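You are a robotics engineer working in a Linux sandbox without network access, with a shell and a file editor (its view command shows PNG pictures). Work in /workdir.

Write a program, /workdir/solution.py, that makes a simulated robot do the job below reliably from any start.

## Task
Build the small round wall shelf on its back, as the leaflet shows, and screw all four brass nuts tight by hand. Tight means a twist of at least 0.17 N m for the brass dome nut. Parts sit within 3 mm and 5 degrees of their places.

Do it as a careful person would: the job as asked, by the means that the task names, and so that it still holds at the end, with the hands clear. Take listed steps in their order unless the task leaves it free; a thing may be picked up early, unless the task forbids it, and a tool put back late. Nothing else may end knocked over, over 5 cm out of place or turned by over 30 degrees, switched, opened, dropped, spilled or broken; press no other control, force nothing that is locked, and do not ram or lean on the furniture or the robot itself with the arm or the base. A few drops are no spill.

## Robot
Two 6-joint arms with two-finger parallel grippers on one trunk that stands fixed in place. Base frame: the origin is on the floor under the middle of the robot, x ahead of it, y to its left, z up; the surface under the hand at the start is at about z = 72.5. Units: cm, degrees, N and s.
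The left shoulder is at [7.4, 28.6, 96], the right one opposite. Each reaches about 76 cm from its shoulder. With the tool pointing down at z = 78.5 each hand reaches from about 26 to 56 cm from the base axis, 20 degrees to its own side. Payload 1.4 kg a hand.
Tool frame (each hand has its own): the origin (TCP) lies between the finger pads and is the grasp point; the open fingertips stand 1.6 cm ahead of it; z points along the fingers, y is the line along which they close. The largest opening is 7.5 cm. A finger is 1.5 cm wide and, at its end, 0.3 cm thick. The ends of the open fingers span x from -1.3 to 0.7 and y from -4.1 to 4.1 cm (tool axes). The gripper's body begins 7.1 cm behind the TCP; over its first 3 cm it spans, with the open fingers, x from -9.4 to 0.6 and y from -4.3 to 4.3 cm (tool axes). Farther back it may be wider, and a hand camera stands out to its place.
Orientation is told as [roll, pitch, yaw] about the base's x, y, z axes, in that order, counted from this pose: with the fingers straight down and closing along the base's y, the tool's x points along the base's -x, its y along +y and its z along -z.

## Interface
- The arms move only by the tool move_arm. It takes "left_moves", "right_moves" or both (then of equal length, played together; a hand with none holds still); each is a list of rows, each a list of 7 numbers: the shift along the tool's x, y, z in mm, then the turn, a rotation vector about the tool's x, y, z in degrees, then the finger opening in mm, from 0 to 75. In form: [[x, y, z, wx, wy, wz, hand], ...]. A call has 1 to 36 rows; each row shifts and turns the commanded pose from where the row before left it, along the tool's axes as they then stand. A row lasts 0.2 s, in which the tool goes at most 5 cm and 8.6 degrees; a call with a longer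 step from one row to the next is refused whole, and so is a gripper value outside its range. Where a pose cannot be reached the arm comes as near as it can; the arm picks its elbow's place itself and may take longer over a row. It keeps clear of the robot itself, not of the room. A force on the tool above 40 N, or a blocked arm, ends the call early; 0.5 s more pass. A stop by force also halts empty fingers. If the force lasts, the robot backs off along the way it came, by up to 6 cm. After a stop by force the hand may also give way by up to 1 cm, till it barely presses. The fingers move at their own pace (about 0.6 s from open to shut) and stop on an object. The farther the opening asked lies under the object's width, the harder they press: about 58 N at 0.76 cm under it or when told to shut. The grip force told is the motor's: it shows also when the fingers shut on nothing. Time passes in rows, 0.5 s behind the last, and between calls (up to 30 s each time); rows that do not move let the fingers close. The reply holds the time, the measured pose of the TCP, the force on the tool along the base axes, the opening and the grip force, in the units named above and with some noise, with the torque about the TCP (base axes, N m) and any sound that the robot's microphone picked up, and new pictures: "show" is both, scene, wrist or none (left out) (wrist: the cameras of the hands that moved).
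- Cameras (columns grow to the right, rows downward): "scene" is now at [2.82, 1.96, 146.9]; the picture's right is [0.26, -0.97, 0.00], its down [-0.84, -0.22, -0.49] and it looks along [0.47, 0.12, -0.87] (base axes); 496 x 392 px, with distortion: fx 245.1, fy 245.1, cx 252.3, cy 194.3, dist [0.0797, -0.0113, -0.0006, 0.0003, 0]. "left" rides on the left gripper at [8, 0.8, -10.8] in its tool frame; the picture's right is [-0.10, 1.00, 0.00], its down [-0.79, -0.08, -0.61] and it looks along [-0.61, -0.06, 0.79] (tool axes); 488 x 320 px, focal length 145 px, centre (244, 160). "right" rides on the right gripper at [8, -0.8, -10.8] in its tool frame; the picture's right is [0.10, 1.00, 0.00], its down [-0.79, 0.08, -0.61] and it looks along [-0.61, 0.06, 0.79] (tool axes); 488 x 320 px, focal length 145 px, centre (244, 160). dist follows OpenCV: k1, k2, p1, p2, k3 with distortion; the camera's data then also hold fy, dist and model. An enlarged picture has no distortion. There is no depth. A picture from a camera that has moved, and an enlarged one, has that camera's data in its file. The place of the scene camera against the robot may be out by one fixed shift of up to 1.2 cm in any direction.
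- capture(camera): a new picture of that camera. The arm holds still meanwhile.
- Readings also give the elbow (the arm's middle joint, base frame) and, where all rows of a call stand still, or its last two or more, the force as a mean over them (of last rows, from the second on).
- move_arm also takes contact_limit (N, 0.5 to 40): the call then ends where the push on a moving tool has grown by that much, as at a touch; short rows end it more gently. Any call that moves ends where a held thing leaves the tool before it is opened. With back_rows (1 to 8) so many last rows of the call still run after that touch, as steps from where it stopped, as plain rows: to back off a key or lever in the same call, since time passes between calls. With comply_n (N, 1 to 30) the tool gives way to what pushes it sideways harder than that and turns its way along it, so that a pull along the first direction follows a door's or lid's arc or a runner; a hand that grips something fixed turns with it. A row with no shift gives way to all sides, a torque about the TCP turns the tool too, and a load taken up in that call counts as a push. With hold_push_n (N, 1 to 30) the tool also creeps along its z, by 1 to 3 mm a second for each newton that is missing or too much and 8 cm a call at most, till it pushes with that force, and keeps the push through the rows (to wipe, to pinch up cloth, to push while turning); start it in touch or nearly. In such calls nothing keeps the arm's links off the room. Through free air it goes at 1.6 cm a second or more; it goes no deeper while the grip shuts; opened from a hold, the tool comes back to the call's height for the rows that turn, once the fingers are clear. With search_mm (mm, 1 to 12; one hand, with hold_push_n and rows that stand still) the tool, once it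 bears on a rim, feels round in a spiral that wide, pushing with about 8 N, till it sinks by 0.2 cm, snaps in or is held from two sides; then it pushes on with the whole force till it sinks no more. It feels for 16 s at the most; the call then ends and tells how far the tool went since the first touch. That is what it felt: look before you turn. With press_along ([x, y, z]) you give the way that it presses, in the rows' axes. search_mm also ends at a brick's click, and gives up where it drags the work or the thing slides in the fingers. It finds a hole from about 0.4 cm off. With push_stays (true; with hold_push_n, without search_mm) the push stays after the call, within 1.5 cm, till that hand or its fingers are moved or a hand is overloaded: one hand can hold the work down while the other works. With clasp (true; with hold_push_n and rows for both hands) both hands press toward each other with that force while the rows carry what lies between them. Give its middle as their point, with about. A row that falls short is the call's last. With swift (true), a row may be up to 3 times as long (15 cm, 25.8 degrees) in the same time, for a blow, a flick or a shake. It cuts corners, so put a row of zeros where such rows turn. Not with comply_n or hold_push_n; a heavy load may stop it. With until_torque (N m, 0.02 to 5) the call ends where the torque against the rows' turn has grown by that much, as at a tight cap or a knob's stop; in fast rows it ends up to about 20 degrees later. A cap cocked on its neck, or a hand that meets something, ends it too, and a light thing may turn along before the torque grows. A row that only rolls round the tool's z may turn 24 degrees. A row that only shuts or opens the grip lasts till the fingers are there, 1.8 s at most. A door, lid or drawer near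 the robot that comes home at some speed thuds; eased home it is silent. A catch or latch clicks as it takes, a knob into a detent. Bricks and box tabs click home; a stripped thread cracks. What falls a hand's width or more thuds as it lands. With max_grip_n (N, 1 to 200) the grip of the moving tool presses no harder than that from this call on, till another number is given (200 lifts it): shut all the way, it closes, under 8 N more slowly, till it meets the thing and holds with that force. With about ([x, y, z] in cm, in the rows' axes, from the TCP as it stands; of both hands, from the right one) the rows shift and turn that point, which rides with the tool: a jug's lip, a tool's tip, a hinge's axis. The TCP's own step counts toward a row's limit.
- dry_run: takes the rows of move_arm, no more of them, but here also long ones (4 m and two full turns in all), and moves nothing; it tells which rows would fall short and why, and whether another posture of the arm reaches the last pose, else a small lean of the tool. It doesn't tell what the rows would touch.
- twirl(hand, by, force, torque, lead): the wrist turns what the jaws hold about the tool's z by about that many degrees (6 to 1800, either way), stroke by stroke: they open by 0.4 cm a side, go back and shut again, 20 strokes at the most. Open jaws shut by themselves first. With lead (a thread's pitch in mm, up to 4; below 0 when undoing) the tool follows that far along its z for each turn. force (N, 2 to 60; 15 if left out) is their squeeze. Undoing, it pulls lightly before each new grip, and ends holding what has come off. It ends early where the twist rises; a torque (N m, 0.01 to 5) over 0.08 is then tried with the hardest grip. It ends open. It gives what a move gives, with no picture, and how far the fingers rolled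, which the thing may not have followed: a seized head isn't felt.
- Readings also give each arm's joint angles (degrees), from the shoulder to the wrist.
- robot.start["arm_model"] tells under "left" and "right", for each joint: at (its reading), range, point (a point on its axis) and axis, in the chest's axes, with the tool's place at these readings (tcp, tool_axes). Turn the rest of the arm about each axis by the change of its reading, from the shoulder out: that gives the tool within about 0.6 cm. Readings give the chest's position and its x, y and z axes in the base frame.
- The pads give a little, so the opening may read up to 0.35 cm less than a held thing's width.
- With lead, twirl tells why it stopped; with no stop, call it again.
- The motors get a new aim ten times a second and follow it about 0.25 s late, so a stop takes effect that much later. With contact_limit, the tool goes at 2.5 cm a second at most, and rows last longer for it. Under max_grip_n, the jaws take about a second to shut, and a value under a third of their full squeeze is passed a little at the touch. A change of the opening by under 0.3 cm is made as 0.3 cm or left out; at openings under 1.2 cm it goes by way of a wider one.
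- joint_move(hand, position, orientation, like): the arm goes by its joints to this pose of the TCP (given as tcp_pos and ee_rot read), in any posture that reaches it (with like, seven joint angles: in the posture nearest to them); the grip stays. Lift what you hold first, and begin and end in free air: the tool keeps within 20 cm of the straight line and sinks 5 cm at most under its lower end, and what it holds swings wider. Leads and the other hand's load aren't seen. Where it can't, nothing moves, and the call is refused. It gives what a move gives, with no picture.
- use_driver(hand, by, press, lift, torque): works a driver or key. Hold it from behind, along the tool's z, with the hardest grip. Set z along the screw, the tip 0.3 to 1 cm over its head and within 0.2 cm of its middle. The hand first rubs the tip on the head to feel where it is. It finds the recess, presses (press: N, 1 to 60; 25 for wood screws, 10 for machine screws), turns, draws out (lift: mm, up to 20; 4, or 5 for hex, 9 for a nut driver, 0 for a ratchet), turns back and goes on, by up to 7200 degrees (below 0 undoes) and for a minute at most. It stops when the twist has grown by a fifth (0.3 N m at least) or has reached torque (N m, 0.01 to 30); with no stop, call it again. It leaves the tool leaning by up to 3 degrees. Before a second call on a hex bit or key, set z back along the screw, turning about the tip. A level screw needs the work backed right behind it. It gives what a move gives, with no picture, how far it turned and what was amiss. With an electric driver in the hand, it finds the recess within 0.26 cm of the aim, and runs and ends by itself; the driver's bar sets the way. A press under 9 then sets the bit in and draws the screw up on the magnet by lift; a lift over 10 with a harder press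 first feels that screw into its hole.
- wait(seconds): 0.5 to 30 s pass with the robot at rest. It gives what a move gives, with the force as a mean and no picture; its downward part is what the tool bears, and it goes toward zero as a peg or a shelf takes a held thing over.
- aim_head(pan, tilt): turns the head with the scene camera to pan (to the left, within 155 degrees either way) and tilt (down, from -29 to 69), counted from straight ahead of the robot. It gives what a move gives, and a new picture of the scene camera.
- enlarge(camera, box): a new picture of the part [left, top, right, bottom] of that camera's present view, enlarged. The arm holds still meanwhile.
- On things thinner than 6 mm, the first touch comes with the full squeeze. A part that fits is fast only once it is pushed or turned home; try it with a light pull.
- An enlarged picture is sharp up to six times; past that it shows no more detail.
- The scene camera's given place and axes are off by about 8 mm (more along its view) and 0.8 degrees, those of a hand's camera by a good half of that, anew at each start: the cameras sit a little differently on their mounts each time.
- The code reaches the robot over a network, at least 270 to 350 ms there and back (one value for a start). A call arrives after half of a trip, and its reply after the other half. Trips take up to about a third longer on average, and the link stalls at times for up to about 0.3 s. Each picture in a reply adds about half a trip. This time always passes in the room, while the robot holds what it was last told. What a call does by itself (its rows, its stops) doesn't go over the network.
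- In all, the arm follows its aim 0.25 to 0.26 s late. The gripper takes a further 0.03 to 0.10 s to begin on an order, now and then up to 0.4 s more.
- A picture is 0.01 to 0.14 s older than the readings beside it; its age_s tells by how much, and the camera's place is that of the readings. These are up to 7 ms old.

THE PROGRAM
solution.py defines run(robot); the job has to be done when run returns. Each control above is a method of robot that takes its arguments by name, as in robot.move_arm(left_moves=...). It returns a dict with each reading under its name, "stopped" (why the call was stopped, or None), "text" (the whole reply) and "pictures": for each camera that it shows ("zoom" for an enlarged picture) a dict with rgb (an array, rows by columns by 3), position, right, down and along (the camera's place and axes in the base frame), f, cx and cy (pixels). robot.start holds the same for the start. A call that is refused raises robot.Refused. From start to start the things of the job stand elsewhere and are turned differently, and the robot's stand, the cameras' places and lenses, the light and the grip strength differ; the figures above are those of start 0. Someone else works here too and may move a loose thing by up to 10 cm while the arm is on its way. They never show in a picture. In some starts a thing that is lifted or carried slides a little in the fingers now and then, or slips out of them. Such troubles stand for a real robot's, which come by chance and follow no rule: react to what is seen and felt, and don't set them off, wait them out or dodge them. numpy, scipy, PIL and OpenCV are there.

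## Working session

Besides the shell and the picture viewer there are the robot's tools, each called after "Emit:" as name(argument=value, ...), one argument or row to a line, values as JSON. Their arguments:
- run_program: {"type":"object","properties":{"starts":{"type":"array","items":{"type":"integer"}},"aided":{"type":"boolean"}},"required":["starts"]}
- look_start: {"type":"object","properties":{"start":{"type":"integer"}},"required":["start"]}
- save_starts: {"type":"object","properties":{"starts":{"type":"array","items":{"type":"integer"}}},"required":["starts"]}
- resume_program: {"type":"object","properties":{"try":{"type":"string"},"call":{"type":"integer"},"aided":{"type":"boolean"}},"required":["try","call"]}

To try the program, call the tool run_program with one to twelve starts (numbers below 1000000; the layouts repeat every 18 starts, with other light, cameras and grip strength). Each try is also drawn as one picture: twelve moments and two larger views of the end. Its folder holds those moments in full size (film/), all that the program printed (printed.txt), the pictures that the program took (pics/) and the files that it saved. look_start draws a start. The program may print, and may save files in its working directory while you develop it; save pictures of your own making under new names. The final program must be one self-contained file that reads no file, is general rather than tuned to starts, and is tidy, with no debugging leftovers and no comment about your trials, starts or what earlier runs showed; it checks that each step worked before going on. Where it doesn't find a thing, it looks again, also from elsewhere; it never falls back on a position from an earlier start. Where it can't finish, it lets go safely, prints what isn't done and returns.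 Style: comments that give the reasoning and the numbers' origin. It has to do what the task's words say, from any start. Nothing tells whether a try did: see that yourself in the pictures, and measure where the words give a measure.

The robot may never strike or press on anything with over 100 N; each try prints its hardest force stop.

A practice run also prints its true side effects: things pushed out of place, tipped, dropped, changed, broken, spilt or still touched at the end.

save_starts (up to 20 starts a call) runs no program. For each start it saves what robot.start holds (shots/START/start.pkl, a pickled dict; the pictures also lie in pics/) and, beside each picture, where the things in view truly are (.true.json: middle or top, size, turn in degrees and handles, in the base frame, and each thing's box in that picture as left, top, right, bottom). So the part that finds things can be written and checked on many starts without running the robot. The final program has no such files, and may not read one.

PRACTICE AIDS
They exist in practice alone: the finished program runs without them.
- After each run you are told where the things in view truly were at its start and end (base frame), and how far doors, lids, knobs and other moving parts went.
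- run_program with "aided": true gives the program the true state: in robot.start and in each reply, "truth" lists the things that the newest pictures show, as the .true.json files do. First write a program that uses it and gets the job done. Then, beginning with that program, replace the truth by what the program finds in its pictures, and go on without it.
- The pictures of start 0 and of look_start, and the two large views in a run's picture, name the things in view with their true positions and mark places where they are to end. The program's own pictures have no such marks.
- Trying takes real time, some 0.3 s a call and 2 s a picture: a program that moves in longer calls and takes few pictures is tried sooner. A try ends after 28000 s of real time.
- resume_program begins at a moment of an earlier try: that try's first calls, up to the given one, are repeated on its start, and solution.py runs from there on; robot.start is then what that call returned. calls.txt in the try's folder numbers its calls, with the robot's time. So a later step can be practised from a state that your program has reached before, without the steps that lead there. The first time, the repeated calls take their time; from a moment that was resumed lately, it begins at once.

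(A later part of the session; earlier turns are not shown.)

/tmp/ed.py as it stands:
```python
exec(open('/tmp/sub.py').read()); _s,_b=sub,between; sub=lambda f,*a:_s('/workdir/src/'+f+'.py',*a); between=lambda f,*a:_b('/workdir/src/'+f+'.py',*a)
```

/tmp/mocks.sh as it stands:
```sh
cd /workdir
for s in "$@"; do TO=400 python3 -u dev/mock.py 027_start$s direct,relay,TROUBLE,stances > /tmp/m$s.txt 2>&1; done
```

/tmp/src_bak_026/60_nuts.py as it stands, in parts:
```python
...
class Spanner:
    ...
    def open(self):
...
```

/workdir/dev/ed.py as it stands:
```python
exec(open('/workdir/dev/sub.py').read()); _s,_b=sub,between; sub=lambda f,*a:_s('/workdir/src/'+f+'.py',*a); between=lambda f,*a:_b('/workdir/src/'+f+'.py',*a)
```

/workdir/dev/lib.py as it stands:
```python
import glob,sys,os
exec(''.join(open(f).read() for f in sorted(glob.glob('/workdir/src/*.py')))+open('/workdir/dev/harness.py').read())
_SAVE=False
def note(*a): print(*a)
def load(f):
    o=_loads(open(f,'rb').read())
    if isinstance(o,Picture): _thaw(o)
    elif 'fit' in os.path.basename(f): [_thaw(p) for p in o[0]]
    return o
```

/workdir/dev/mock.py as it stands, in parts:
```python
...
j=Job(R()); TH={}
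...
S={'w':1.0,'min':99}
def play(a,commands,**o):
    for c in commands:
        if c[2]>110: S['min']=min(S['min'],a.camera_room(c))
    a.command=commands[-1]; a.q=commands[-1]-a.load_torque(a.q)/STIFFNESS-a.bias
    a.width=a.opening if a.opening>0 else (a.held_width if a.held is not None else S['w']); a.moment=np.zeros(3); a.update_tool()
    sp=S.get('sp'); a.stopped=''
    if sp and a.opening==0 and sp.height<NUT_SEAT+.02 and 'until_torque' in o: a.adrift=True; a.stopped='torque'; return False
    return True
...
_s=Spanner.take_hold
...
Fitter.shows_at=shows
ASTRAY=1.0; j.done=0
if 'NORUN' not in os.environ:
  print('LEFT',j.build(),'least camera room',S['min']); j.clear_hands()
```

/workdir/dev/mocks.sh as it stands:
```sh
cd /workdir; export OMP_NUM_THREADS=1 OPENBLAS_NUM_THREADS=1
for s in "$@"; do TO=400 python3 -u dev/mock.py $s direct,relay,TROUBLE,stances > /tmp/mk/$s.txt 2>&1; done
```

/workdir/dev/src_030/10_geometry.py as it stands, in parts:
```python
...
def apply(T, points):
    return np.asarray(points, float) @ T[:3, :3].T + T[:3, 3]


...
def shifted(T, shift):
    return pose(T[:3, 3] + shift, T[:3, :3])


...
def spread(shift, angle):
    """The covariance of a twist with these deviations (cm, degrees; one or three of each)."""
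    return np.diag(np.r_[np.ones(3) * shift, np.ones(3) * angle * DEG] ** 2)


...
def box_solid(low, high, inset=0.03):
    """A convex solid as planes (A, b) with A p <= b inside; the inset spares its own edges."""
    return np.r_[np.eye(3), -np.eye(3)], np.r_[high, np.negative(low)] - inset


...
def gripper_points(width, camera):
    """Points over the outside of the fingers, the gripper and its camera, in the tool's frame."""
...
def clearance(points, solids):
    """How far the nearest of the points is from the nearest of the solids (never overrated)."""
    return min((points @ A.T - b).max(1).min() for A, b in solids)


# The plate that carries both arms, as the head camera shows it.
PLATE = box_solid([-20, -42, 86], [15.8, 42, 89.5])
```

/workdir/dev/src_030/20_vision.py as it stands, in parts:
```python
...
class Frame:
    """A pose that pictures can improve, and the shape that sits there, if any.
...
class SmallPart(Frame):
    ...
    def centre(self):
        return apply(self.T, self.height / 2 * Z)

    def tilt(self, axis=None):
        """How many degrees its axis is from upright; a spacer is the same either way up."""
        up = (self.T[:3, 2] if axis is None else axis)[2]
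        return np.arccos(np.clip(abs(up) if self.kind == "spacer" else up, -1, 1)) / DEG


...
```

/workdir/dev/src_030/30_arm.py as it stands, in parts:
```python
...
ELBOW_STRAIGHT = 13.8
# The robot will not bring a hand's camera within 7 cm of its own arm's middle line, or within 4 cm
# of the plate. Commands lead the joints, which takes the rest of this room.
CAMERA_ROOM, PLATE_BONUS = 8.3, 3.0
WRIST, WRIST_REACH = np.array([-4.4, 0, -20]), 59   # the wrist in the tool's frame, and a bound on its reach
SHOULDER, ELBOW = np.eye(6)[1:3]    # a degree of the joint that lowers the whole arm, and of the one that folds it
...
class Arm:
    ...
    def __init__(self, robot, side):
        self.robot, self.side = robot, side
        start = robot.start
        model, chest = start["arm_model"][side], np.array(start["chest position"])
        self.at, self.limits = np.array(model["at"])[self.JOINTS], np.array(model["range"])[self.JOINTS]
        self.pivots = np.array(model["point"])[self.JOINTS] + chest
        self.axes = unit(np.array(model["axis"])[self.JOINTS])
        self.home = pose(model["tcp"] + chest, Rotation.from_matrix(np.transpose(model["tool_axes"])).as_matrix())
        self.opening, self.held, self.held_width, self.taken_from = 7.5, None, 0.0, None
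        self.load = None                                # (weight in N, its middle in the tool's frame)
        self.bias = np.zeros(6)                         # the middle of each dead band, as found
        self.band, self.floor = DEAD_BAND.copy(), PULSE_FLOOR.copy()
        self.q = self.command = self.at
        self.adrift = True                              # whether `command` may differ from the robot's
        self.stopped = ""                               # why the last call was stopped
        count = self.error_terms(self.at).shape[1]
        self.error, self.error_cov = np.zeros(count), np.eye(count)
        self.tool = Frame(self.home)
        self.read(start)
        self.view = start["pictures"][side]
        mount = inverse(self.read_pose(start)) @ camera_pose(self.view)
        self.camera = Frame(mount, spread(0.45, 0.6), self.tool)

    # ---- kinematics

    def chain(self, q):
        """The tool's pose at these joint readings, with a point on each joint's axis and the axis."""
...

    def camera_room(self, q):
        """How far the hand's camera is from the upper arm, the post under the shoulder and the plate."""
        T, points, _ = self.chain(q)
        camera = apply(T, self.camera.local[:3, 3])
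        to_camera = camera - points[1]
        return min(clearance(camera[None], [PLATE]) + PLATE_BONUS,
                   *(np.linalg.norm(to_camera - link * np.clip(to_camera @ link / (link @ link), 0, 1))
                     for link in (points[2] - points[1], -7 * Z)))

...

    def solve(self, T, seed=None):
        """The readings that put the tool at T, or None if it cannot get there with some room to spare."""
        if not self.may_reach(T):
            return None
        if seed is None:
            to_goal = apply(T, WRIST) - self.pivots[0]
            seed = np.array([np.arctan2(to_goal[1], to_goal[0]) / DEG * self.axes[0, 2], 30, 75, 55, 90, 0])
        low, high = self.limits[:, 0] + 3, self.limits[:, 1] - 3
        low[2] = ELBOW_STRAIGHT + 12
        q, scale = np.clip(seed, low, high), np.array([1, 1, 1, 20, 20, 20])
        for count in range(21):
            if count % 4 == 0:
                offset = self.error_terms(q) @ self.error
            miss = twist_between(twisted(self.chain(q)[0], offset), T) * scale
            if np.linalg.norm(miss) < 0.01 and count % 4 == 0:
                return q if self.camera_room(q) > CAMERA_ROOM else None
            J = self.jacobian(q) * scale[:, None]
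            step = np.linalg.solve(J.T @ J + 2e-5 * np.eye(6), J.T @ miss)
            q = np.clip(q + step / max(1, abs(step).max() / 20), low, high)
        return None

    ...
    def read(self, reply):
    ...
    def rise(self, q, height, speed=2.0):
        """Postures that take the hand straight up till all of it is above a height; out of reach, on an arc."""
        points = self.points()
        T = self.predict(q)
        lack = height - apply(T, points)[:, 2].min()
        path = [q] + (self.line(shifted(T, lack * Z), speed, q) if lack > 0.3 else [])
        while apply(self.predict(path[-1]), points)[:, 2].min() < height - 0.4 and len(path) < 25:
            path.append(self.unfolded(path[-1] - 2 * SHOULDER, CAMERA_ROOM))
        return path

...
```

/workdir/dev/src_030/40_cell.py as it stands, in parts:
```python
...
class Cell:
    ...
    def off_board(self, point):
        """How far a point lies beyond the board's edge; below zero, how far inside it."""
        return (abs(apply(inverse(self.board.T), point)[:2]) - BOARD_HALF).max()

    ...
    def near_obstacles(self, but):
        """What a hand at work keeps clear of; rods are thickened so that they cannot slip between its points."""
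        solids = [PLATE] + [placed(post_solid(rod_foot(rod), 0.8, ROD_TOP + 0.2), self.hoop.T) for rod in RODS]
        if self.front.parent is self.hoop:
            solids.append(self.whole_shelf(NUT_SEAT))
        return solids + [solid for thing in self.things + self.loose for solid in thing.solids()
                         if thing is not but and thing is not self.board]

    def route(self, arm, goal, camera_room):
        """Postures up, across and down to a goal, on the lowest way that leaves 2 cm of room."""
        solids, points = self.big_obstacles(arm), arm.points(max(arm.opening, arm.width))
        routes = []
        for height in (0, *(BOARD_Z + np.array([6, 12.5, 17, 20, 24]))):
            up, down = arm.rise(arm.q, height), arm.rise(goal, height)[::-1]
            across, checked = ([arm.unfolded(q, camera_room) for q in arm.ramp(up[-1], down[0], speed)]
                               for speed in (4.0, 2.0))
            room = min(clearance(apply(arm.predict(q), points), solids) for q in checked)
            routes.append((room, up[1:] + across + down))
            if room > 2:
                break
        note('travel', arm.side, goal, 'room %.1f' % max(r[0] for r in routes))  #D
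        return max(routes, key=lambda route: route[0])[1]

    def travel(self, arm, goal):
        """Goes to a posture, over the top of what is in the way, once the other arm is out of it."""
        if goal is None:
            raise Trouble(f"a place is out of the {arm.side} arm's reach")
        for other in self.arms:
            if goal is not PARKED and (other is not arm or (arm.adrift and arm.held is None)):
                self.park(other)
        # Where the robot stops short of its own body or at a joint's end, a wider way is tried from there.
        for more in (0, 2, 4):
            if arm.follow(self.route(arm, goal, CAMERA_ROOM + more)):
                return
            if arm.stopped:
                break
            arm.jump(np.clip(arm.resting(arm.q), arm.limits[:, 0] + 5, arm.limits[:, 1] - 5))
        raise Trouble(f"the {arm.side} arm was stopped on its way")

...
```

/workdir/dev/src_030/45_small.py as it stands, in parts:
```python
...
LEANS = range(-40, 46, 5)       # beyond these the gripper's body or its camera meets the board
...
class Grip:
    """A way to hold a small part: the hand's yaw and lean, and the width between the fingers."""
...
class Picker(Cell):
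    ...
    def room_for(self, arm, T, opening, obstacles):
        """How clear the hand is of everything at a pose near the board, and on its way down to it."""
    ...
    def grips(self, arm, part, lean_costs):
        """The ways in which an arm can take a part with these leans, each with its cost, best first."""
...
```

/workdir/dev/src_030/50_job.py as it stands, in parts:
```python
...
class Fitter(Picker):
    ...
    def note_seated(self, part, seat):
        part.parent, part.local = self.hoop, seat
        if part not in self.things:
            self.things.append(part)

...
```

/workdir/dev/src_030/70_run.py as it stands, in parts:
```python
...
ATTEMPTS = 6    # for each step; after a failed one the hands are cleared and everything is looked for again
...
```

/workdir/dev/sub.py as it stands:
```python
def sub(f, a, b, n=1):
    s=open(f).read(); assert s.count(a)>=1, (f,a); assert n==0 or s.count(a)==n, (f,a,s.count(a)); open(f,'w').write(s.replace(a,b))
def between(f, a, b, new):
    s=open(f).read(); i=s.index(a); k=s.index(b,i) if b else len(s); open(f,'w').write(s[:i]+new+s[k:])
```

Emit:
run_program(
  starts=[0],
  aided=true,
)

```text
start 0: the program ran to its end; ended at 135 s after 356 calls; force stops 0; side effects: none; picture: runs/030_start0/film.png
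truly, at the start (base frame, cm): front hoop middle [45.5, 43.0, 75.6], turned -90.0 degrees; long drilled plank middle [45.5, -18.5, 78.4], turned 180.0 degrees; short drilled plank middle [45.5, -12.0, 78.4], turned 180.0 degrees; white spacer middle [32.6, -21.6, 73.9], turned 126.0 degrees; white spacer middle [55.9, -26.4, 73.9], turned 21.0 degrees; white spacer middle [61.1, -24.9, 73.9], turned -155.0 degrees; white spacer middle [46.6, -22.1, 73.9], turned 16.0 degrees; brass dome nut middle [37.8, -23.6, 74.2], turned 25.0 degrees; brass dome nut middle [42.0, -30.5, 74.2], turned 90.0 degrees; brass dome nut middle [49.0, -30.5, 74.2], turned 90.0 degrees; brass dome nut middle [56.0, -30.5, 74.2], turned 90.0 degrees; back hoop middle [45.5, 9.0, 80.2], turned -90.0 degrees; hoop shelf job board middle [45.5, 13.0, 74.0], turned -90.0 degrees
truly, at the end (base frame, cm): front hoop middle [45.5, 43.0, 75.6], turned -90.0 degrees; long drilled plank middle [45.5, -18.5, 78.4], turned 180.0 degrees; short drilled plank middle [45.5, -12.0, 78.4], turned 180.0 degrees; white spacer middle [32.6, -21.6, 73.9], turned 126.0 degrees; white spacer middle [55.9, -26.4, 73.9], turned 21.0 degrees; white spacer middle [61.1, -24.9, 73.9], turned -155.0 degrees; white spacer middle [46.6, -22.1, 73.9], turned 16.0 degrees; brass dome nut middle [37.8, -23.6, 74.2], turned 25.0 degrees; brass dome nut middle [42.0, -30.5, 74.2], turned 90.0 degrees; brass dome nut middle [49.0, -30.5, 74.2], turned 90.0 degrees; brass dome nut middle [56.0, -30.5, 74.2], turned 90.0 degrees; back hoop middle [45.5, 9.0, 80.2], turned -90.0 degrees; hoop shelf job board middle [45.5, 13.0, 74.0], turned -90.0 degrees; checked duster middle [76.5, -22.7, 74.6], its own corners [[74.1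, -24.3, 72.6], [79.2, -14.0, 72.6], [79.1, -18.6, 76.9], [67.9, -33.7, 72.6]], 21% lying open
355
right hand would fall short: row 27, 28, 29, 30, 31, 32 (row 27: the arm would meet the robot's body; short by 0.5 cm and 0.0 degrees; no clear posture reaches the last pose from here; it does with the tool turned by [0.0, 15.0, 0.0] degrees about the base axes)
```

```bash
cd /workdir; cat > /tmp/t2.py <<'E'
exec(open('/workdir/dev/lib.py').read())
import pickle,re
out,cam=pickle.load(open('/workdir/runs/030_start0/probe.pkl','rb'))
print(cam[:3,3])
rows={}
for y,yaw,lean,z,Ts,t in out:
    m=re.search(r'\(row (\d+): (.*?); short by ([\d.]+) cm and ([\d.]+)',t)
    if not m: s='  free     '
    else:
        k=int(m[1]); T=Ts[k-1]; c=apply(T,cam[:3,3]); pts=apply(T,gripper_points(4,cam))
        s='%s%4.1f/%4.1f '%('B' if 'body' in m[2] else 'j' if 'joint' in m[2] else 'o',c[0],clearance(pts,[PLATE]))
    rows.setdefault((y,yaw,lean),{})[z]=s
for k,v in rows.items(): print('%4d %4d %4d'%k,*[v.get(z,' '*11) for z in (79,82,85,88,92)])
E
python3 /tmp/t2.py
```

```text
[  7.95  -0.87 -10.73]
 -15  -90  -30 B20.0/ 1.7  B19.0/ 0.5  B18.0/ 0.0  B21.5/ 1.6  B21.5/ 1.6 
 -15  -90    0 B18.0/-0.5  B19.5/ 1.0  B21.5/ 1.6  B21.5/ 1.6  B21.0/ 1.1 
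 -15  -90   20 B21.5/ 1.6  B21.5/ 1.6  B21.5/ 1.6  B21.5/ 1.6  B19.5/ 0.4 
 -15  -45  -30 B17.5/ 4.2  B17.5/ 1.5  B17.0/-1.1  B17.0/-0.7  B17.5/ 2.0 
 -15  -45    0 B18.0/ 4.1  B18.0/ 1.1  B17.5/-0.4    free        free     
 -15  -45   20 B18.5/ 4.4  B18.5/ 1.4  B18.0/-0.3    free        free     
 -15  -45   40 B18.5/ 3.1  B18.5/ 2.0  B18.5/ 0.2    free        free     
 -15  -45   60 B18.5/ 1.4  B18.5/ 2.1  B18.5/-0.1    free        free     
 -15    0  -30 B17.0/ 4.2  B17.0/ 1.4  B17.0/-0.6    free      B14.5/ 2.1 
 -15    0    0 B18.0/ 4.1  B18.0/ 1.6  B17.5/-0.2    free        free     
 -15    0   20 B18.5/ 4.4  B18.5/ 1.4  B18.5/ 0.4    free        free     
 -15    0   40 B18.5/ 3.5  B18.5/ 2.0  B18.5/ 0.4    free        free     
 -15    0   60 B18.5/ 1.2  B18.5/ 1.8  B18.5/-0.0    free        free     
 -15   45  -30 o30.0/12.1  o25.0/ 7.1  o27.5/ 9.6  o29.0/11.1  o29.5/11.6 
 -15   45    0 B18.0/ 4.1  o24.5/ 5.9  o30.0/11.4  o30.0/11.4  o30.0/11.4 
 -15   45   20 o18.5/ 4.1  o22.5/ 3.9  o27.5/ 8.8  o28.0/ 9.3  o28.0/ 9.3 
 -15   45   40 B18.5/ 2.2  B18.5/ 2.1  B18.5/ 0.1    free      o29.5/10.9 
 -15   45   60 B18.5/ 1.0  B18.5/ 1.0  B18.5/ 0.1    free        free     
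 -15   90  -30 o30.0/ 9.8  o30.0/ 8.4  o30.0/ 8.4  o30.0/ 8.4  o30.0/ 8.4 
 -15   90    0 o30.0/ 8.4  o30.0/ 8.4  o30.0/ 8.4  o30.0/ 8.4  o30.0/ 8.4 
 -15   90   20 o27.5/ 5.9  o30.0/ 8.4  o30.0/ 8.4  o30.0/ 8.4  o30.0/ 8.4 
 -15   90   40 B23.0/ 1.4  o30.0/ 8.4  o30.0/ 8.4  o30.0/ 8.4    free     
 -15   90   60 B23.0/ 1.4  B23.0/ 1.4  B21.0/ 0.1    free        free     
 -33  -90  -30 B17.0/ 4.2  B17.0/ 1.3  B17.5/ 0.1  B21.5/ 1.6  B21.5/ 1.6 
 -33  -90    0 B17.0/ 0.8  B19.5/ 2.1  B21.5/ 1.6  B21.5/ 1.6  B21.0/ 1.1 
 -33  -90   20 B19.5/ 1.5  B21.5/ 1.6  B21.5/ 1.6  B21.5/ 1.6  B19.5/ 0.4 
 -33  -90   40 B21.5/ 1.6  B21.5/ 1.6  B21.5/ 1.6    free        free     
 -33  -90   60 B21.5/ 1.6  B21.0/ 1.1  B17.0/-0.5    free        free     
 -33  -45  -30 B17.5/ 4.2  B17.5/ 1.5  B17.0/-1.1  B17.0/-0.7  B17.5/ 2.0 
 -33  -45    0 B18.0/ 4.1  B18.0/ 1.1  B17.5/-0.4    free        free     
 -33  -45   20 B18.5/ 4.4  B18.5/ 1.4  B18.0/-0.3    free        free     
 -33  -45   40 B18.5/ 3.1  B18.5/ 2.0  B18.5/ 0.2    free        free     
 -33  -45   60 j20.0/ 2.2  j19.0/ 2.5  B18.5/-0.1    free      B14.5/ 0.7 
 -33    0  -30 B17.0/ 4.2  B17.0/ 1.4  B17.0/-0.6    free      B14.5/ 2.1 
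 -33    0    0 B18.0/ 4.1  B18.0/ 1.6  B17.5/-0.2    free        free     
 -33    0   20 B18.5/ 4.4  B18.5/ 1.4  B18.5/ 0.4    free        free     
 -33    0   40 B18.5/ 3.5  B18.5/ 2.0  B18.5/ 0.4    free        free     
 -33    0   60 j21.0/ 2.4  j20.0/ 2.9  B18.5/-0.0    free        free     
 -33   45  -30 B17.5/ 4.2  B17.5/ 1.4  B17.5/-0.4  B18.5/ 0.7  B18.5/ 1.8 
 -33   45    0 B18.0/ 4.1  B18.0/ 1.1  B17.5/-0.4  B15.5/-1.4  B15.0/ 0.3 
 -33   45   20 B18.5/ 4.1  B18.5/ 1.5  B18.5/ 0.2  B14.5/-1.6    free     
 -33   45   40 B18.5/ 2.2  B18.5/ 2.1  B18.5/ 0.1    free        free     
 -33   45   60 j20.5/ 2.1  j19.0/ 1.5  B18.5/ 0.1    free        free     
 -33   90  -30 B19.5/ 0.4  B19.5/-0.7  B19.5/ 0.0  B23.0/ 1.5  B23.0/ 1.4 
 -33   90    0 B19.5/-0.7  B21.0/ 0.8  B23.0/ 1.4  B23.0/ 1.4  B22.5/ 0.9 
 -33   90   20 B23.0/ 1.4  B23.0/ 1.4  B23.0/ 1.4  B23.0/ 1.4  B21.5/ 0.7 
 -33   90   40 B23.0/ 1.4  B23.0/ 1.4  B23.0/ 1.4  B21.5/ 0.5  B14.5/-1.6 
 -33   90   60 B23.0/ 1.4  B23.0/ 1.4  B21.0/ 0.1  B16.0/-1.3  B17.0/ 0.7 
 -44  -90  -30 B17.0/ 4.2  B17.0/ 1.6  B16.5/ 0.4    free        free     
 -44  -90    0 B17.0/ 4.1  B17.0/ 1.5  B17.0/-0.2    free        free     
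 -44  -90   20 B17.0/ 4.4  B17.0/ 1.4  B17.0/-0.0    free        free     
 -44  -90   40 B17.0/ 2.8  B17.0/ 1.8  B17.0/-0.1    free        free     
 -44  -90   60 B17.0/ 1.9  B17.0/ 1.6  B17.0/-0.1    free        free     
 -44  -45  -30 B16.5/ 4.2  B16.5/ 1.4  B16.5/ 0.2    free        free     
 -44  -45    0 B17.5/ 4.1  B17.5/ 1.7  B17.0/ 0.0    free        free     
 -44  -45   20 B18.5/ 4.4  B18.5/ 1.7  B18.0/ 0.6    free        free     
 -44  -45   40 B18.5/ 3.6  B18.5/ 2.0  B18.5/ 0.8    free        free     
 -44  -45   60 B18.5/ 1.4  B18.5/ 2.1  B18.5/ 0.7    free        free     
 -44    0  -30 B17.0/ 4.2  B17.0/ 1.4  B17.0/ 0.8    free      B14.5/ 2.1 
 -44    0    0 B18.0/ 4.1  B18.0/ 1.6  B17.5/ 0.8    free        free     
 -44    0   20 B18.5/ 4.4  B18.5/ 1.5  B18.5/ 0.8    free        free     
 -44    0   40 B18.5/ 3.5  B18.5/ 2.1  B18.5/ 0.7    free        free     
 -44    0   60 B18.5/ 1.2  B18.5/ 1.8  B18.5/ 0.7    free        free     
 -44   45  -30 B16.5/ 4.2  B16.5/ 1.2  B16.5/ 0.4  B18.5/ 1.5  B18.5/ 1.8 
 -44   45    0 B16.5/ 3.9  B16.5/ 1.5  B16.5/ 0.4  B15.5/ 0.2  B15.0/ 0.3 
 -44   45   20 B17.0/ 2.9  B17.0/ 1.6  B16.5/ 0.4  B14.5/-0.1    free     
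 -44   45   40 B17.0/ 1.6  B17.0/ 0.9  B14.5/-0.7    free        free     
 -44   45   60 B16.0/-0.6  B16.0/-1.0    free        free        free     
 -44   90  -30 B21.5/ 1.7  B20.5/ 0.3  B19.5/ 0.0  B23.0/ 1.5  B23.0/ 1.4 
 -44   90    0 B19.5/-0.7  B21.0/ 0.8  B23.0/ 1.4  B23.0/ 1.4  B22.5/ 0.9 
 -44   90   20 B23.0/ 1.4  B23.0/ 1.4  B23.0/ 1.4  B23.0/ 1.4  B21.5/ 0.7 
```

```bash
cd /workdir; cat > /tmp/t3.py <<'E'
exec(open('/workdir/dev/lib.py').read())
import pickle,re
from scipy.optimize import differential_evolution
out,cam=pickle.load(open('/workdir/runs/030_start0/probe.pkl','rb'))
D=[]
for y,yaw,lean,z,Ts,t in out:
    m=re.search(r'\(row (\d+): (.*?); short by ([\d.]+) cm and ([\d.]+)',t)
    if m and 'body' not in m[2]: continue
    if z==92 and yaw in(0,-45,45): continue
    D.append((y,yaw,lean,z,Ts[0],(30-0.5*(int(m[1])-1)+float(m[3])) if m else 14.5,m[3] if m else None))
print(len(D),sorted(set(d[6] for d in D if d[6])))
def box(lo,hi,n=4): return np.array(list(itertools.product(*[np.linspace(a,b,k) for a,b,k in zip(lo,hi,n)])))
def pts(p):
    x1,y1,z0,z1,cw,cb,cf,bw,bz0,bz1,bx0,bx1,mr,fm=p
    c=apply(cam,box([-cw,-cw,-cb],[cw,cw,cf],(4,4,3)))
    b=box([bx0,-bw,bz0],[bx1,bw,bz1],(7,2,3))
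    m=np.array([[-4.4+mr*np.cos(a),mr*np.sin(a),z] for a in np.arange(12)*np.pi/6 for z in np.arange(-24,-8,2)])
    f=gripper_points(4+2*fm,cam)[:32]
    return np.r_[c,b,m,f]
TT=np.array([d[4] for d in D]); obs=np.array([d[5] for d in D])
def pred(p):
    P=np.einsum('nij,kj->nki',TT[:,:3,:3],pts(p))+TT[:,None,:3,3]
    ins=(abs(P[...,1])<p[1])&(P[...,2]>p[2])&(P[...,2]<p[3])
    return np.maximum(30-np.where(ins,P[...,0]-p[0],99).min(1),14.5)
def cost(p): return np.minimum(abs(pred(p)-obs),2).mean()
r=differential_evolution(cost,[(15,17.5),(42,47),(78,84),(84,89),(1,3),(0,3),(0,2),(4,7),(-12,-8),(-8,-5),(-10,-7),(0,3),(2,4),(-1,1.5)],maxiter=120,popsize=10,seed=0,polish=False)
print(r.x,r.fun); e=pred(r.x)-obs
for d,x in zip(D,e):
    if abs(x)>0.8: print(d[:4],d[5],'%.1f'%x)
pickle.dump(D,open('/tmp/D.pkl','wb'))
E
time python3 /tmp/t3.py
```

```text
275 ['0.3', '0.4', '0.5', '0.6', '0.7', '0.8']
[16.43 43.27 79.4  85.91  1.    2.43  0.    6.31 -8.04 -5.34 -8.63  0.49  2.93  1.48] 0.15652273501990088
(-15, -90, -30, 79) 20.4 -1.9
(-15, -90, -30, 82) 19.6 -1.1
(-15, -90, 0, 82) 19.9 -1.4
(-33, -90, 0, 82) 19.9 -2.2
(-33, -90, 20, 79) 19.9 2.0
(-33, 90, 0, 82) 21.6 -1.4
(-33, 90, 60, 88) 16.3 -1.8
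(-33, 90, 60, 92) 17.6 -3.1
(-44, 45, 60, 82) 16.4 -0.8
(-44, 90, -30, 79) 21.8 -1.6
(-44, 90, 0, 82) 21.6 -1.4
real	2m31.373s
user	2m31.434s
sys	0m0.051s
```

```bash
cd /workdir; cat > /tmp/t4.py <<'E'
exec(open('/workdir/dev/lib.py').read())
import pickle
out,cam=pickle.load(open('/workdir/runs/030_start0/probe.pkl','rb'))
D=pickle.load(open('/tmp/D.pkl','rb'))
P=box_solid([-20,-43.5,79.5],[16.4,43.5,86])
for s,w in ((1,4),(1.26,4),(1.26,5)):
    G=gripper_points(w,cam)*[1,s,1]; c=[]
    for y,yaw,lean,z,T,x,m in D:
        if m: c.append((round(clearance(apply(shifted(T,(x-30)*X),G),[P]),1),y,yaw,lean,z))
    c.sort(); print(s,w,np.percentile([k[0] for k in c],[0,10,50,90,100]),c[-12:])
    print('  yaw0',[(k[0],k[3],k[4]) for k in c if k[2]==0 and k[1]==-33])
E
python3 /tmp/t4.py
```

```text
1 4 [-2.  -0.7 -0.2  1.4  4.2] [(np.float64(1.4), -15, -90, 20, 79), (np.float64(1.4), -15, -90, 20, 82), (np.float64(1.4), -15, -90, 20, 85), (np.float64(1.4), -15, 90, 40, 79), (np.float64(1.4), -15, 90, 60, 79), (np.float64(1.4), -15, 90, 60, 82), (np.float64(1.4), -15, 90, 60, 85), (np.float64(1.7), -33, -90, 0, 92), (np.float64(1.7), -15, -90, 0, 92), (np.float64(1.8), -44, 90, 0, 92), (np.float64(1.8), -33, 90, 0, 92), (np.float64(4.2), -33, 90, 60, 92)]
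  yaw0 [(np.float64(-0.6), -30, 79), (np.float64(-0.6), -30, 82), (np.float64(-0.5), -30, 85), (np.float64(-0.5), 0, 79), (np.float64(-0.5), 0, 82), (np.float64(-0.3), 20, 82), (np.float64(-0.3), 20, 85), (np.float64(-0.3), 40, 82), (np.float64(-0.3), 40, 85), (np.float64(-0.2), 0, 85), (np.float64(-0.0), 60, 85), (np.float64(0.1), 40, 79), (np.float64(0.3), 20, 79)]
1.26 4 [-2.  -1.1 -0.3  0.6  4.2] [(np.float64(1.0), -44, 90, 20, 92), (np.float64(1.0), -33, -90, 20, 88), (np.float64(1.0), -33, -90, 20, 92), (np.float64(1.0), -33, -90, 40, 85), (np.float64(1.0), -33, 90, 20, 92), (np.float64(1.0), -33, 90, 40, 85), (np.float64(1.0), -15, -90, 20, 88), (np.float64(1.0), -15, -90, 20, 92), (np.float64(1.1), -44, 90, 20, 88), (np.float64(1.1), -33, 90, 20, 88), (np.float64(1.3), -33, 90, 40, 92), (np.float64(4.2), -33, 90, 60, 92)]
  yaw0 [(np.float64(-0.6), -30, 79), (np.float64(-0.6), -30, 82), (np.float64(-0.5), -30, 85), (np.float64(-0.5), 0, 79), (np.float64(-0.5), 0, 82), (np.float64(-0.3), 20, 82), (np.float64(-0.3), 20, 85), (np.float64(-0.3), 40, 82), (np.float64(-0.3), 40, 85), (np.float64(-0.2), 0, 85), (np.float64(-0.0), 60, 85), (np.float64(0.1), 40, 79), (np.float64(0.3), 20, 79)]
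1.26 5 [-2.  -1.1 -0.3  0.4  4.2] [(np.float64(0.4), -15, 90, 60, 82), (np.float64(0.4), -15, 90, 60, 85), (np.float64(0.5), -44, 90, 20, 92), (np.float64(0.5), -33, -45, -30, 88), (np.float64(0.5), -33, 90, 20, 92), (np.float64(0.5), -15, -90, 20, 92), (np.float64(0.5), -15, -45, -30, 88), (np.float64(0.6), -44, 45, -30, 88), (np.float64(0.6), -33, 45, -30, 88), (np.float64(0.6), -33, 90, 40, 88), (np.float64(1.3), -33, 90, 40, 92), (np.float64(4.2), -33, 90, 60, 92)]
  yaw0 [(np.float64(-0.6), -30, 79), (np.float64(-0.6), -30, 82), (np.float64(-0.5), -30, 85), (np.float64(-0.5), 0, 79), (np.float64(-0.5), 0, 82), (np.float64(-0.3), 20, 82), (np.float64(-0.3), 20, 85), (np.float64(-0.3), 40, 82), (np.float64(-0.3), 40, 85), (np.float64(-0.2), 0, 85), (np.float64(-0.0), 60, 85), (np.float64(0.1), 40, 79), (np.float64(0.3), 20, 79)]
```

```bash
cd /workdir; cat > /tmp/e3.py <<'E'
exec(open('/workdir/dev/ed.py').read())
sub('10_geometry','''# The plate that carries both arms, as the head camera shows it.
PLATE = box_solid([-20, -42, 86], [15.8, 42, 89.5])''','''# The plate that carries both arms, from the head camera's view of it and from where dry runs fall short.
PLATE = box_solid([-20, -43.5, 79.5], [16.4, 43.5, 86])''')
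between('30_arm',"# The robot will not bring","WRIST, WRIST_REACH",'''# The robot's guard against meeting itself keeps a hand's camera 7 cm from the arm's middle line,
# and takes the gripper for a quarter wider than it is. Commands lead the joints, so more room is left.
GUARD_RADIUS, GUARD_WIDTH, GUARD_ROOM = 7.6, np.array([1, 1.26, 1]), 0.7
''')
between('30_arm','    def camera_room(self, q):','    def solve(','''    def guard_room(self, q):
        """How far the guard is from stopping the hand at the plate, or its camera at the upper arm or its post."""
        T, points, _ = self.chain(q)
        to_camera = apply(T, self.camera.local[:3, 3]) - points[1]
        to_arm = min(np.linalg.norm(to_camera - link * np.clip(to_camera @ link / (link @ link), 0, 1))
                     for link in (points[2] - points[1], -7 * Z))
        return min(to_arm - GUARD_RADIUS, clearance(apply(T, self.guarded), [PLATE]))

    def unfolded(self, q, room):
        """A posture with the elbow opened as far as it takes to leave the guard so much room."""
        while q[2] > 90 and self.guard_room(q) < room:
            q = q - ELBOW
        return q

''')
sub('30_arm','self.camera_room(q) > CAMERA_ROOM','self.guard_room(q) > GUARD_ROOM')
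sub('30_arm','2 * SHOULDER, CAMERA_ROOM)','2 * SHOULDER, GUARD_ROOM)')
sub('30_arm','''        self.camera = Frame(mount, spread(0.45, 0.6), self.tool)
''','''        self.camera = Frame(mount, spread(0.45, 0.6), self.tool)
        self.guarded = gripper_points(5.0, mount) * GUARD_WIDTH
''')
sub('40_cell','def route(self, arm, goal, camera_room):','def route(self, arm, goal, guard_room):')
sub('40_cell','arm.unfolded(q, camera_room)','arm.unfolded(q, guard_room)')
sub('40_cell','CAMERA_ROOM + more','GUARD_ROOM + more')
_s('/workdir/dev/mock.py',"if c[2]>110: S['min']=min(S['min'],a.camera_room(c))","if a.guard_room(c)<S['min']: S['min']=a.guard_room(c); S['at']=(a.side,c,apply(a.chain(c)[0],a.camera.local[:3,3]))")
_s('/workdir/dev/mock.py',"S['min']); j","S['min'],S['at']); j")
_s('/workdir/dev/mock.py',"ASTRAY=1.0;","ASTRAY=1.0; ATTEMPTS=1;")
E
python3 /tmp/e3.py; grep -n "camera_room\|CAMERA_ROOM" src/*; (time sh dev/mocks.sh 3 4 & sh dev/mocks.sh 16 15; wait); for s in 3 16 4 15; do echo == $s; grep -v stances /tmp/mk/$s.txt | cut -c1-300; done
```

```text
== 3
the check of the left arm 0s
the check of the right arm 0s
the long plank 1s
the short plank 2s
   direct right yaw -2 lean 20 cost 0 [ 56.5 -32.   73.9] room 1.13 [-2.28 55.41 75.72 28.87 90.   -0.  ]
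the far right spacer 4s
   direct right yaw 2 lean 15 cost 3 [ 34.7 -28.8  73.9] room 0.89 [  2.37  22.59 136.36   6.05  90.     0.  ]
the near right spacer 6s
   relay right yaw -63 lean 5 cost 44 to [ 26.  -19.2  73.4] [ 0.02  0.08 -1.  ] set-down 16 room 1.33 [ 33.08  19.43 141.69  15.06  86.77 -40.14] pick [ 26.1 -36.5  73.9] room 0.96 [-23.01  17.05 145.55  13.56  93.21  39.82] spots [0, 2, 4, 4, 5, 6, 6, 8]
   direct left yaw -68 lean 20 cost 0 [ 26.  -19.2  73.9] room 1.30 [67.87 61.57 63.53 34.91 90.   -0.  ]
the far left spacer 15s
the near left spacer: no spacer could be picked up
   TROUBLE the near left spacer Trouble('no spacer could be picked up') 
LEFT ['the near left spacer', 'the front hoop', 'the far right nut', 'the near right nut', 'the far left nut', 'the near left nut', 'the last check of the nuts'] least camera room 1.2521023392554547 ('right', array([-23.01,  18.42, 146.5 ,  12.77,  93.96,  39.84]), array([ 20.81, -28.67,  84.78]))
== 16
the check of the left arm 0s
the check of the right arm 0s
the long plank 2s
the short plank 2s
   direct right yaw 20 lean 20 cost 0 [ 35.9 -19.2  73.9] room 1.02 [ 19.86  24.35 134.37   1.28  90.01   0.01]
the far right spacer 5s
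   direct right yaw 15 lean 20 cost 0 [ 43.8 -20.2  73.9] room 1.05 [ 14.53  35.07 114.9   10.03  90.01   0.01]
the near right spacer 7s
   direct left yaw -51 lean 35 cost 11 [ 29.5 -24.   73.9] room 0.93 [68.35 62.91 65.42 17.84 99.58 13.93]
the far left spacer 9s
   relay right yaw 54 lean -10 cost 73 to [ 35.4 -11.6  73.4] [-0.15 -0.09 -0.98] set-down 33 room 0.74 [32.04 51.45 86.71 51.84 90.    0.01] pick [ 22.3 -16.6  73.9] room 0.57 [ 43.35  29.99 128.76  31.07  91.91 -10.91] spots [6, 6, 7, 8, 9, 9, 9, 10]
   direct left yaw -40 lean 15 cost 4 [ 35.4 -11.6  73.9] room 0.89 [54.85 61.53 62.88 41.08 93.86 14.59]
the near left spacer 17s
the front hoop 22s
   direct right yaw 8 lean 20 cost 0 [ 39.   -25.5   73.97] room 1.79 [  7.76  26.65 130.5    2.85  90.01   0.01]
the far right nut 25s
   direct right yaw 8 lean 20 cost 0 [ 45.6  -24.2   73.97] room 1.93 [  8.33  36.65 112.1   11.25  90.01   0.01]
the near right nut 29s
   direct left yaw -65 lean 35 cost 10 [ 32.   -25.5   73.97] room 1.01 [64.91 68.72 53.97 22.3  90.   -0.  ]
the far left nut 32s
   relay right yaw 0 lean -20 cost 83 to [ 42.6 -26.   73.4] [-0.23  0.6  -0.77] set-down 40 room 1.33 [-13.36  65.4   74.52  65.54  58.05  48.02] pick [ 17.84 -20.3   73.72] room 0.41 [ 23.65  30.16 137.12  31.16  82.12  22.37] spots [-10, -9, -9, -9, -8, -8, -7, -7]
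   relay right yaw 6 lean 15 cost 29 to [ 35.4 -11.6  73.4] [ 0.26  0.01 -0.97] set-down 15 room 1.24 [ 32.28  31.69 120.04  15.23  97.49  29.39] pick [ 42.6  -26.    74.02] room 2.51 [  6.23  34.61 114.85  15.54  90.01   0.01] spots [9, 10, 12, 14, 16, 25, 29, 29]
   direct left yaw -25 lean 15 cost 11 [ 35.4  -11.6   74.02] room 0.89 [54.93 62.07 61.71 43.18 97.47 29.3 ]
the near left nut 47s
the last check of the nuts: they keep giving
   TROUBLE the last check of the nuts Trouble('they keep giving') 
LEFT ['the last check of the nuts'] least camera room 0.0805664197444429 ('right', array([ 23.65,  15.34, 134.73,  50.19,  82.12,  22.37]), array([ 14.18, -21.17,  95.14]))
== 4
the check of the left arm 0s
the check of the right arm 0s
the long plank 1s
the short plank 1s
   direct right yaw 9 lean 20 cost 0 [ 36.  -25.3  73.9] room 1.15 [  8.89  22.35 137.94  -0.29  89.99  -0.01]
the far right spacer 4s
   direct right yaw 16 lean 15 cost 3 [ 35.1 -21.6  73.9] room 0.89 [ 16.09  24.89 132.44   7.67  89.99  -0.01]
the near right spacer 5s
   direct left yaw -70 lean 25 cost 10 [ 25.2 -23.3  73.9] room 0.77 [70.2  65.85 56.11 33.04 90.    0.01]
the far left spacer 7s
   direct right yaw 103 lean 30 cost 23 [ 28.9 -24.6  73.9] room 1.10 [   1.16   21.32  140.47   25.12   60.73 -103.92]
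the near left spacer 10s
the front hoop 14s
   direct right yaw -1 lean 20 cost 0 [ 39.   -30.5   73.97] room 1.84 [ -0.88  26.26 131.28   2.46  89.99  -0.01]
the far right nut 18s
   direct right yaw -1 lean 20 cost 0 [ 46.   -30.5   73.97] room 1.94 [ -0.72  36.67 112.14  11.19  89.99  -0.01]
the near right nut 22s
   direct left yaw -70 lean 45 cost 15 [ 27.8  -31.3   73.97] room 1.19 [70.43 70.89 54.83  9.27 90.    0.01]
the far left nut 25s
the near left nut: no nut could be picked up
   TROUBLE the near left nut Trouble('no nut could be picked up') 
LEFT ['the near left nut', 'the last check of the nuts'] least camera room 0.8278034748904268 ('left', array([70.2 , 67.25, 57.01, 32.43, 90.  ,  0.01]), array([ 21.61, -10.95,  80.4 ]))
== 15
the check of the left arm 0s
the check of the right arm 0s
the long plank 1s
the short plank 1s
   direct right yaw 0 lean 20 cost 0 [ 35.5 -29.8  73.9] room 1.08 [  0.4   21.04 140.09  -1.12  90.     0.01]
the far right spacer 5s
   direct right yaw 3 lean 5 cost 17 [ 42.4 -27.9  73.9] room 0.72 [  3.31  41.21 102.52  31.27  90.     0.  ]
the near right spacer 8s
   direct left yaw -72 lean 45 cost 24 [ 26.3 -33.4  73.9] room 0.91 [72.24 76.08 43.97 14.95 90.   -0.01]
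the far left spacer 10s
   relay right yaw 46 lean -15 cost 63 to [ 47.4 -24.   73.4] [-0.03 -0.26 -0.97] set-down 42 room 0.93 [ 19.31  56.94  77.42  52.35 103.44 -63.15] pick [ 23.3 -29.6  73.9] room 0.93 [ 16.31  26.98 138.    28.08  97.44 -29.17] spots [-6, -6, -6, -5, -5, -5, -4, -4]
   direct right yaw 8 lean 20 cost 0 [ 47.4 -24.   73.9] room 1.01 [  8.25  39.43 106.67  13.89  90.     0.  ]
the near left spacer 17s
the front hoop 21s
   direct right yaw -9 lean 20 cost 0 [ 39.   -35.5   73.97] room 1.68 [ -9.45  26.87 130.11   3.03  90.     0.01]
the far right nut 25s
   direct right yaw -7 lean 20 cost 0 [ 43.8  -34.9   73.97] room 1.94 [ -7.38  33.74 117.55   8.71  90.     0.  ]
the near right nut 29s
   relay right yaw -12 lean 10 cost 54 to [ 35.4 -21.6  73.4] [ 0.17  0.   -0.98] set-down 10 room 1.27 [ 15.34  28.39 125.84  16.07  92.47  14.18] pick [ 32.   -35.5   73.97] room 1.10 [-11.93  22.59 136.17  11.24  90.     0.01] spots [41, 43, 46, 58, 62, 81, 87, 87]
   direct left yaw -30 lean 35 cost 29 [ 35.4  -21.6   74.02] room 0.62 [ 63.83  67.02  56.48  26.21 108.46  28.46]
the far left nut 57s
   relay right yaw -25 lean -30 cost 33 to [ 42.6 -36.   73.4] [-0.18  0.47 -0.87] set-down 15 room 1.67 [-23.61  65.11  69.29  67.56  69.03  41.58] pick [ 21.   -37.    73.97] room 0.80 [-25.01  42.94 119.61  47.45  89.99   0.01] spots [-9, -9, -9, -9, -9, -9, -7, -7]
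   direct right yaw -9 lean 25 cost 0 [ 42.6  -36.    74.02] room 2.37 [ -9.3   29.74 126.44  -1.18  90.     0.  ]
the near left nut 63s
the last check of the nuts: they keep giving
   TROUBLE the last check of the nuts Trouble('they keep giving') 
LEFT ['the last check of the nuts'] least camera room 1.0130327070905167 ('left', array([72.24, 76.57, 44.96, 15.17, 90.  , -0.01]), array([ 22.5 , -19.06,  76.37]))
real	3m13.362s
user	3m11.619s
sys	0m0.088s
```

```bash
cd /workdir; sed -i 's/ASTRAY=1.0; ATTEMPTS=1;/ASTRAY=1.0; ATTEMPTS=1; SLACK=999;/' dev/mock.py; cat > /tmp/t1.py <<'E'
import os,sys; os.environ['NORUN']='1'; sys.argv=['x',sys.argv[1],'grip ']
exec(open('/workdir/dev/mock.py').read())
for pl in j.planks: j.note_seated(pl,j.seats[pl])
p=min(j.loose,key=lambda p:p.centre[0]); print(p.kind,p.centre,p.T[:3,2],'off board',j.off_board(p.centre)); j.loose=[p]
a=j.right; obs=j.near_obstacles(p)
w=2*p.radius if p.tilt()<60 else 1.0
print('     ',*['%9d'%l for l in range(-50,50,10)])
for yaw in (range(-180,180,30) if p.tilt()<60 else (-177,3)):
    row=[]
    for lean in range(-50,50,10):
        g=Grip(p,yaw,lean,w); r=j.room_for(a,g.T,g.opening,obs)
        G=GUARD_ROOM; GUARD_ROOM=-9; q=a.solve(g.T); q2=a.solve(shifted(g.T,3*Z)); GUARD_ROOM=G
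        row.append('%4.1f/%4s'%(r,'-' if q is None or q2 is None else '%.1f'%min(a.guard_room(q),a.guard_room(q2))))
    print('%5d'%yaw,*row)
print([(round(c),g.yaw,g.lean) for c,g in itertools.islice(j.grips(a,p,{l:0 for l in LEANS}),10)])
E
python3 /tmp/t1.py 3; python3 /tmp/t1.py 4; python3 /tmp/t1.py 16
```

```text
spacer [ 22.6 -31.2  73.2] [-0.05  1.    0.  ] off board 0.8999999999999986
            -50       -40       -30       -20       -10         0        10        20        30        40
 -177 -1.6/   - -1.6/   - -1.5/   - -1.5/   - -1.6/   - -1.3/   - -1.0/   - -0.0/   -  0.8/   -  1.2/   -
    3 -2.8/ 5.4 -3.7/ 5.4 -4.5/ 3.7  0.0/ 1.4 -0.2/-0.5 -0.9/-1.8 -1.5/-2.9 -1.6/-3.2 -1.6/   - -1.6/   -
[]
nut [ 21.   -25.2   73.97] [0. 0. 1.] off board -2.5
            -50       -40       -30       -20       -10         0        10        20        30        40
 -180 -1.6/   - -1.5/   - -1.5/   - -1.5/   - -1.6/   - -1.4/   - -1.3/   - -0.5/   -  0.2/   -  1.1/   -
 -150 -1.6/   - -1.5/   - -1.5/   - -1.5/   - -1.6/   - -1.4/   - -1.6/   - -1.1/   - -0.3/   -  0.3/   -
 -120 -1.6/-3.0 -1.5/-3.0 -1.5/   - -1.5/   - -1.6/   - -1.4/   - -1.2/   - -0.8/   - -0.4/   -  0.1/   -
  -90 -0.2/-1.7 -0.2/-1.7 -0.2/-1.7 -0.2/-1.7 -0.2/-1.7 -0.2/-1.7 -0.2/-1.7 -0.2/   - -0.2/   - -0.2/   -
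  -60 -0.2/ 1.5  0.6/ 1.1  0.8/ 0.7  0.5/ 0.2  0.2/-0.4 -0.5/-1.1 -1.3/-2.6 -1.5/-3.1 -1.6/-3.2 -1.6/-3.2
  -30 -0.2/ 2.3  0.6/ 2.4  0.8/ 2.0  0.5/ 1.4  0.2/ 0.4 -0.5/-1.0 -1.3/-2.7 -1.6/-3.1 -1.6/   - -1.6/   -
    0 -0.2/ 4.0  0.4/ 4.0  0.4/ 2.4  0.5/ 1.4  0.2/ 0.4 -0.5/-1.3 -1.3/-2.7 -1.6/-3.1 -1.6/   - -1.6/   -
   30 -0.2/ 2.3  0.0/ 2.4  0.2/ 2.4  0.6/ 1.4  0.2/ 0.4 -0.5/-1.0 -1.3/-2.7 -1.6/-3.1 -1.6/   - -1.6/   -
   60 -0.2/ 1.5 -0.1/ 1.1  0.1/ 0.7  0.6/ 0.2  0.3/-0.4 -0.1/-1.1 -0.8/-1.9 -1.4/-2.9 -1.6/   - -1.6/   -
   90 -0.2/-1.7 -0.2/-1.7 -0.2/-1.7 -0.2/-1.7 -0.2/-1.7 -0.2/-1.7 -0.2/-1.7 -0.2/-1.7 -0.2/-1.7 -0.2/-1.7
  120 -1.6/-3.0 -1.5/-3.0 -1.5/-3.0 -1.5/-3.0 -1.6/-3.1 -1.4/-3.0 -1.2/-3.1 -0.8/-2.2 -0.4/   -  0.1/   -
  150 -1.6/-3.0 -1.5/-3.0 -1.5/-3.0 -1.5/   - -1.6/-3.1 -1.4/   - -1.6/   - -1.1/   - -0.3/   -  0.3/   -
[(8, np.float64(-12.255328374943065), -35), (9, np.float64(-12.255328374943065), -30), (11, np.float64(-27.255328374943065), -35), (15, np.float64(-42.25532837494306), -35), (17, np.float64(-27.255328374943065), -30), (18, np.float64(17.744671625056935), -20), (18, np.float64(-12.255328374943065), -25), (19, np.float64(-57.25532837494306), -35), (19, np.float64(32.74467162505694), -25), (20, np.float64(32.74467162505694), -20)]
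nut [ 17.84 -20.3   73.72] [-0.62  0.    0.79] off board 0.6583978606750982
            -50       -40       -30       -20       -10         0        10        20        30        40
 -180 -1.6/-3.1 -1.6/-3.1 -1.6/   - -1.5/   - -1.6/   - -1.5/   - -1.5/   - -1.1/   - -0.7/   - -0.2/   -
 -150 -1.6/   - -1.6/   - -1.6/   - -1.5/   - -1.6/   - -1.5/   - -1.5/   - -1.1/   - -1.2/   - -0.7/   -
 -120 -1.6/   - -1.6/   - -1.6/   - -1.5/   - -1.6/   - -1.5/   - -1.5/   - -1.3/   - -1.3/   - -1.3/   -
  -90 -1.6/-3.1 -1.3/-3.1 -1.6/-3.1 -1.5/-3.1 -1.6/-3.2 -1.4/-2.9 -1.5/   - -1.5/   - -1.5/   - -1.4/   -
  -60 -1.4/-1.5 -0.3/-2.1 -0.5/-2.5 -0.8/-2.8 -1.2/-3.0 -1.4/-2.9 -1.5/-3.0 -1.5/-3.1 -1.6/   - -1.6/   -
  -30 -1.4/ 0.6 -0.1/ 0.4 -0.1/ 0.3 -0.1/-0.3 -0.1/-1.1 -0.7/-2.1 -1.5/-3.0 -1.5/-3.1 -1.6/-3.2 -1.6/-3.2
    0 -1.4/ 1.9  0.0/ 1.7  0.4/ 1.5  0.4/ 1.0  0.0/ 0.1 -0.6/-1.3 -1.5/-3.0 -1.5/-3.1 -1.6/   - -1.6/   -
   30 -1.4/ 0.6 -0.1/ 0.4 -0.1/ 0.3 -0.1/-0.3 -0.1/-1.1 -0.7/-2.1 -1.5/-3.5 -1.5/   - -1.6/   - -1.6/   -
   60 -1.4/-1.5 -0.3/-2.1 -0.5/-2.5 -0.8/-2.8 -1.2/-3.0 -1.4/-2.9 -1.5/-3.0 -1.5/   - -1.6/   - -1.6/   -
   90 -1.6/-3.1 -1.3/-3.1 -1.6/-3.1 -1.5/-3.1 -1.6/-3.2 -1.4/-2.9 -1.5/-3.0 -1.5/-3.0 -1.5/   - -1.4/   -
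  120 -1.6/-3.1 -1.6/-3.1 -1.6/-3.1 -1.5/-3.1 -1.6/-3.2 -1.5/-2.9 -1.5/-3.0 -1.3/-3.0 -1.3/-2.9 -1.3/   -
  150 -1.6/-3.1 -1.6/-3.1 -1.6/-3.1 -1.5/-3.1 -1.6/-3.2 -1.5/-2.9 -1.5/-3.0 -1.1/   - -1.2/   - -0.7/   -
[(34, np.float64(0.0), -20), (35, np.float64(0.0), -25), (36, np.float64(0.0), -30)]
```

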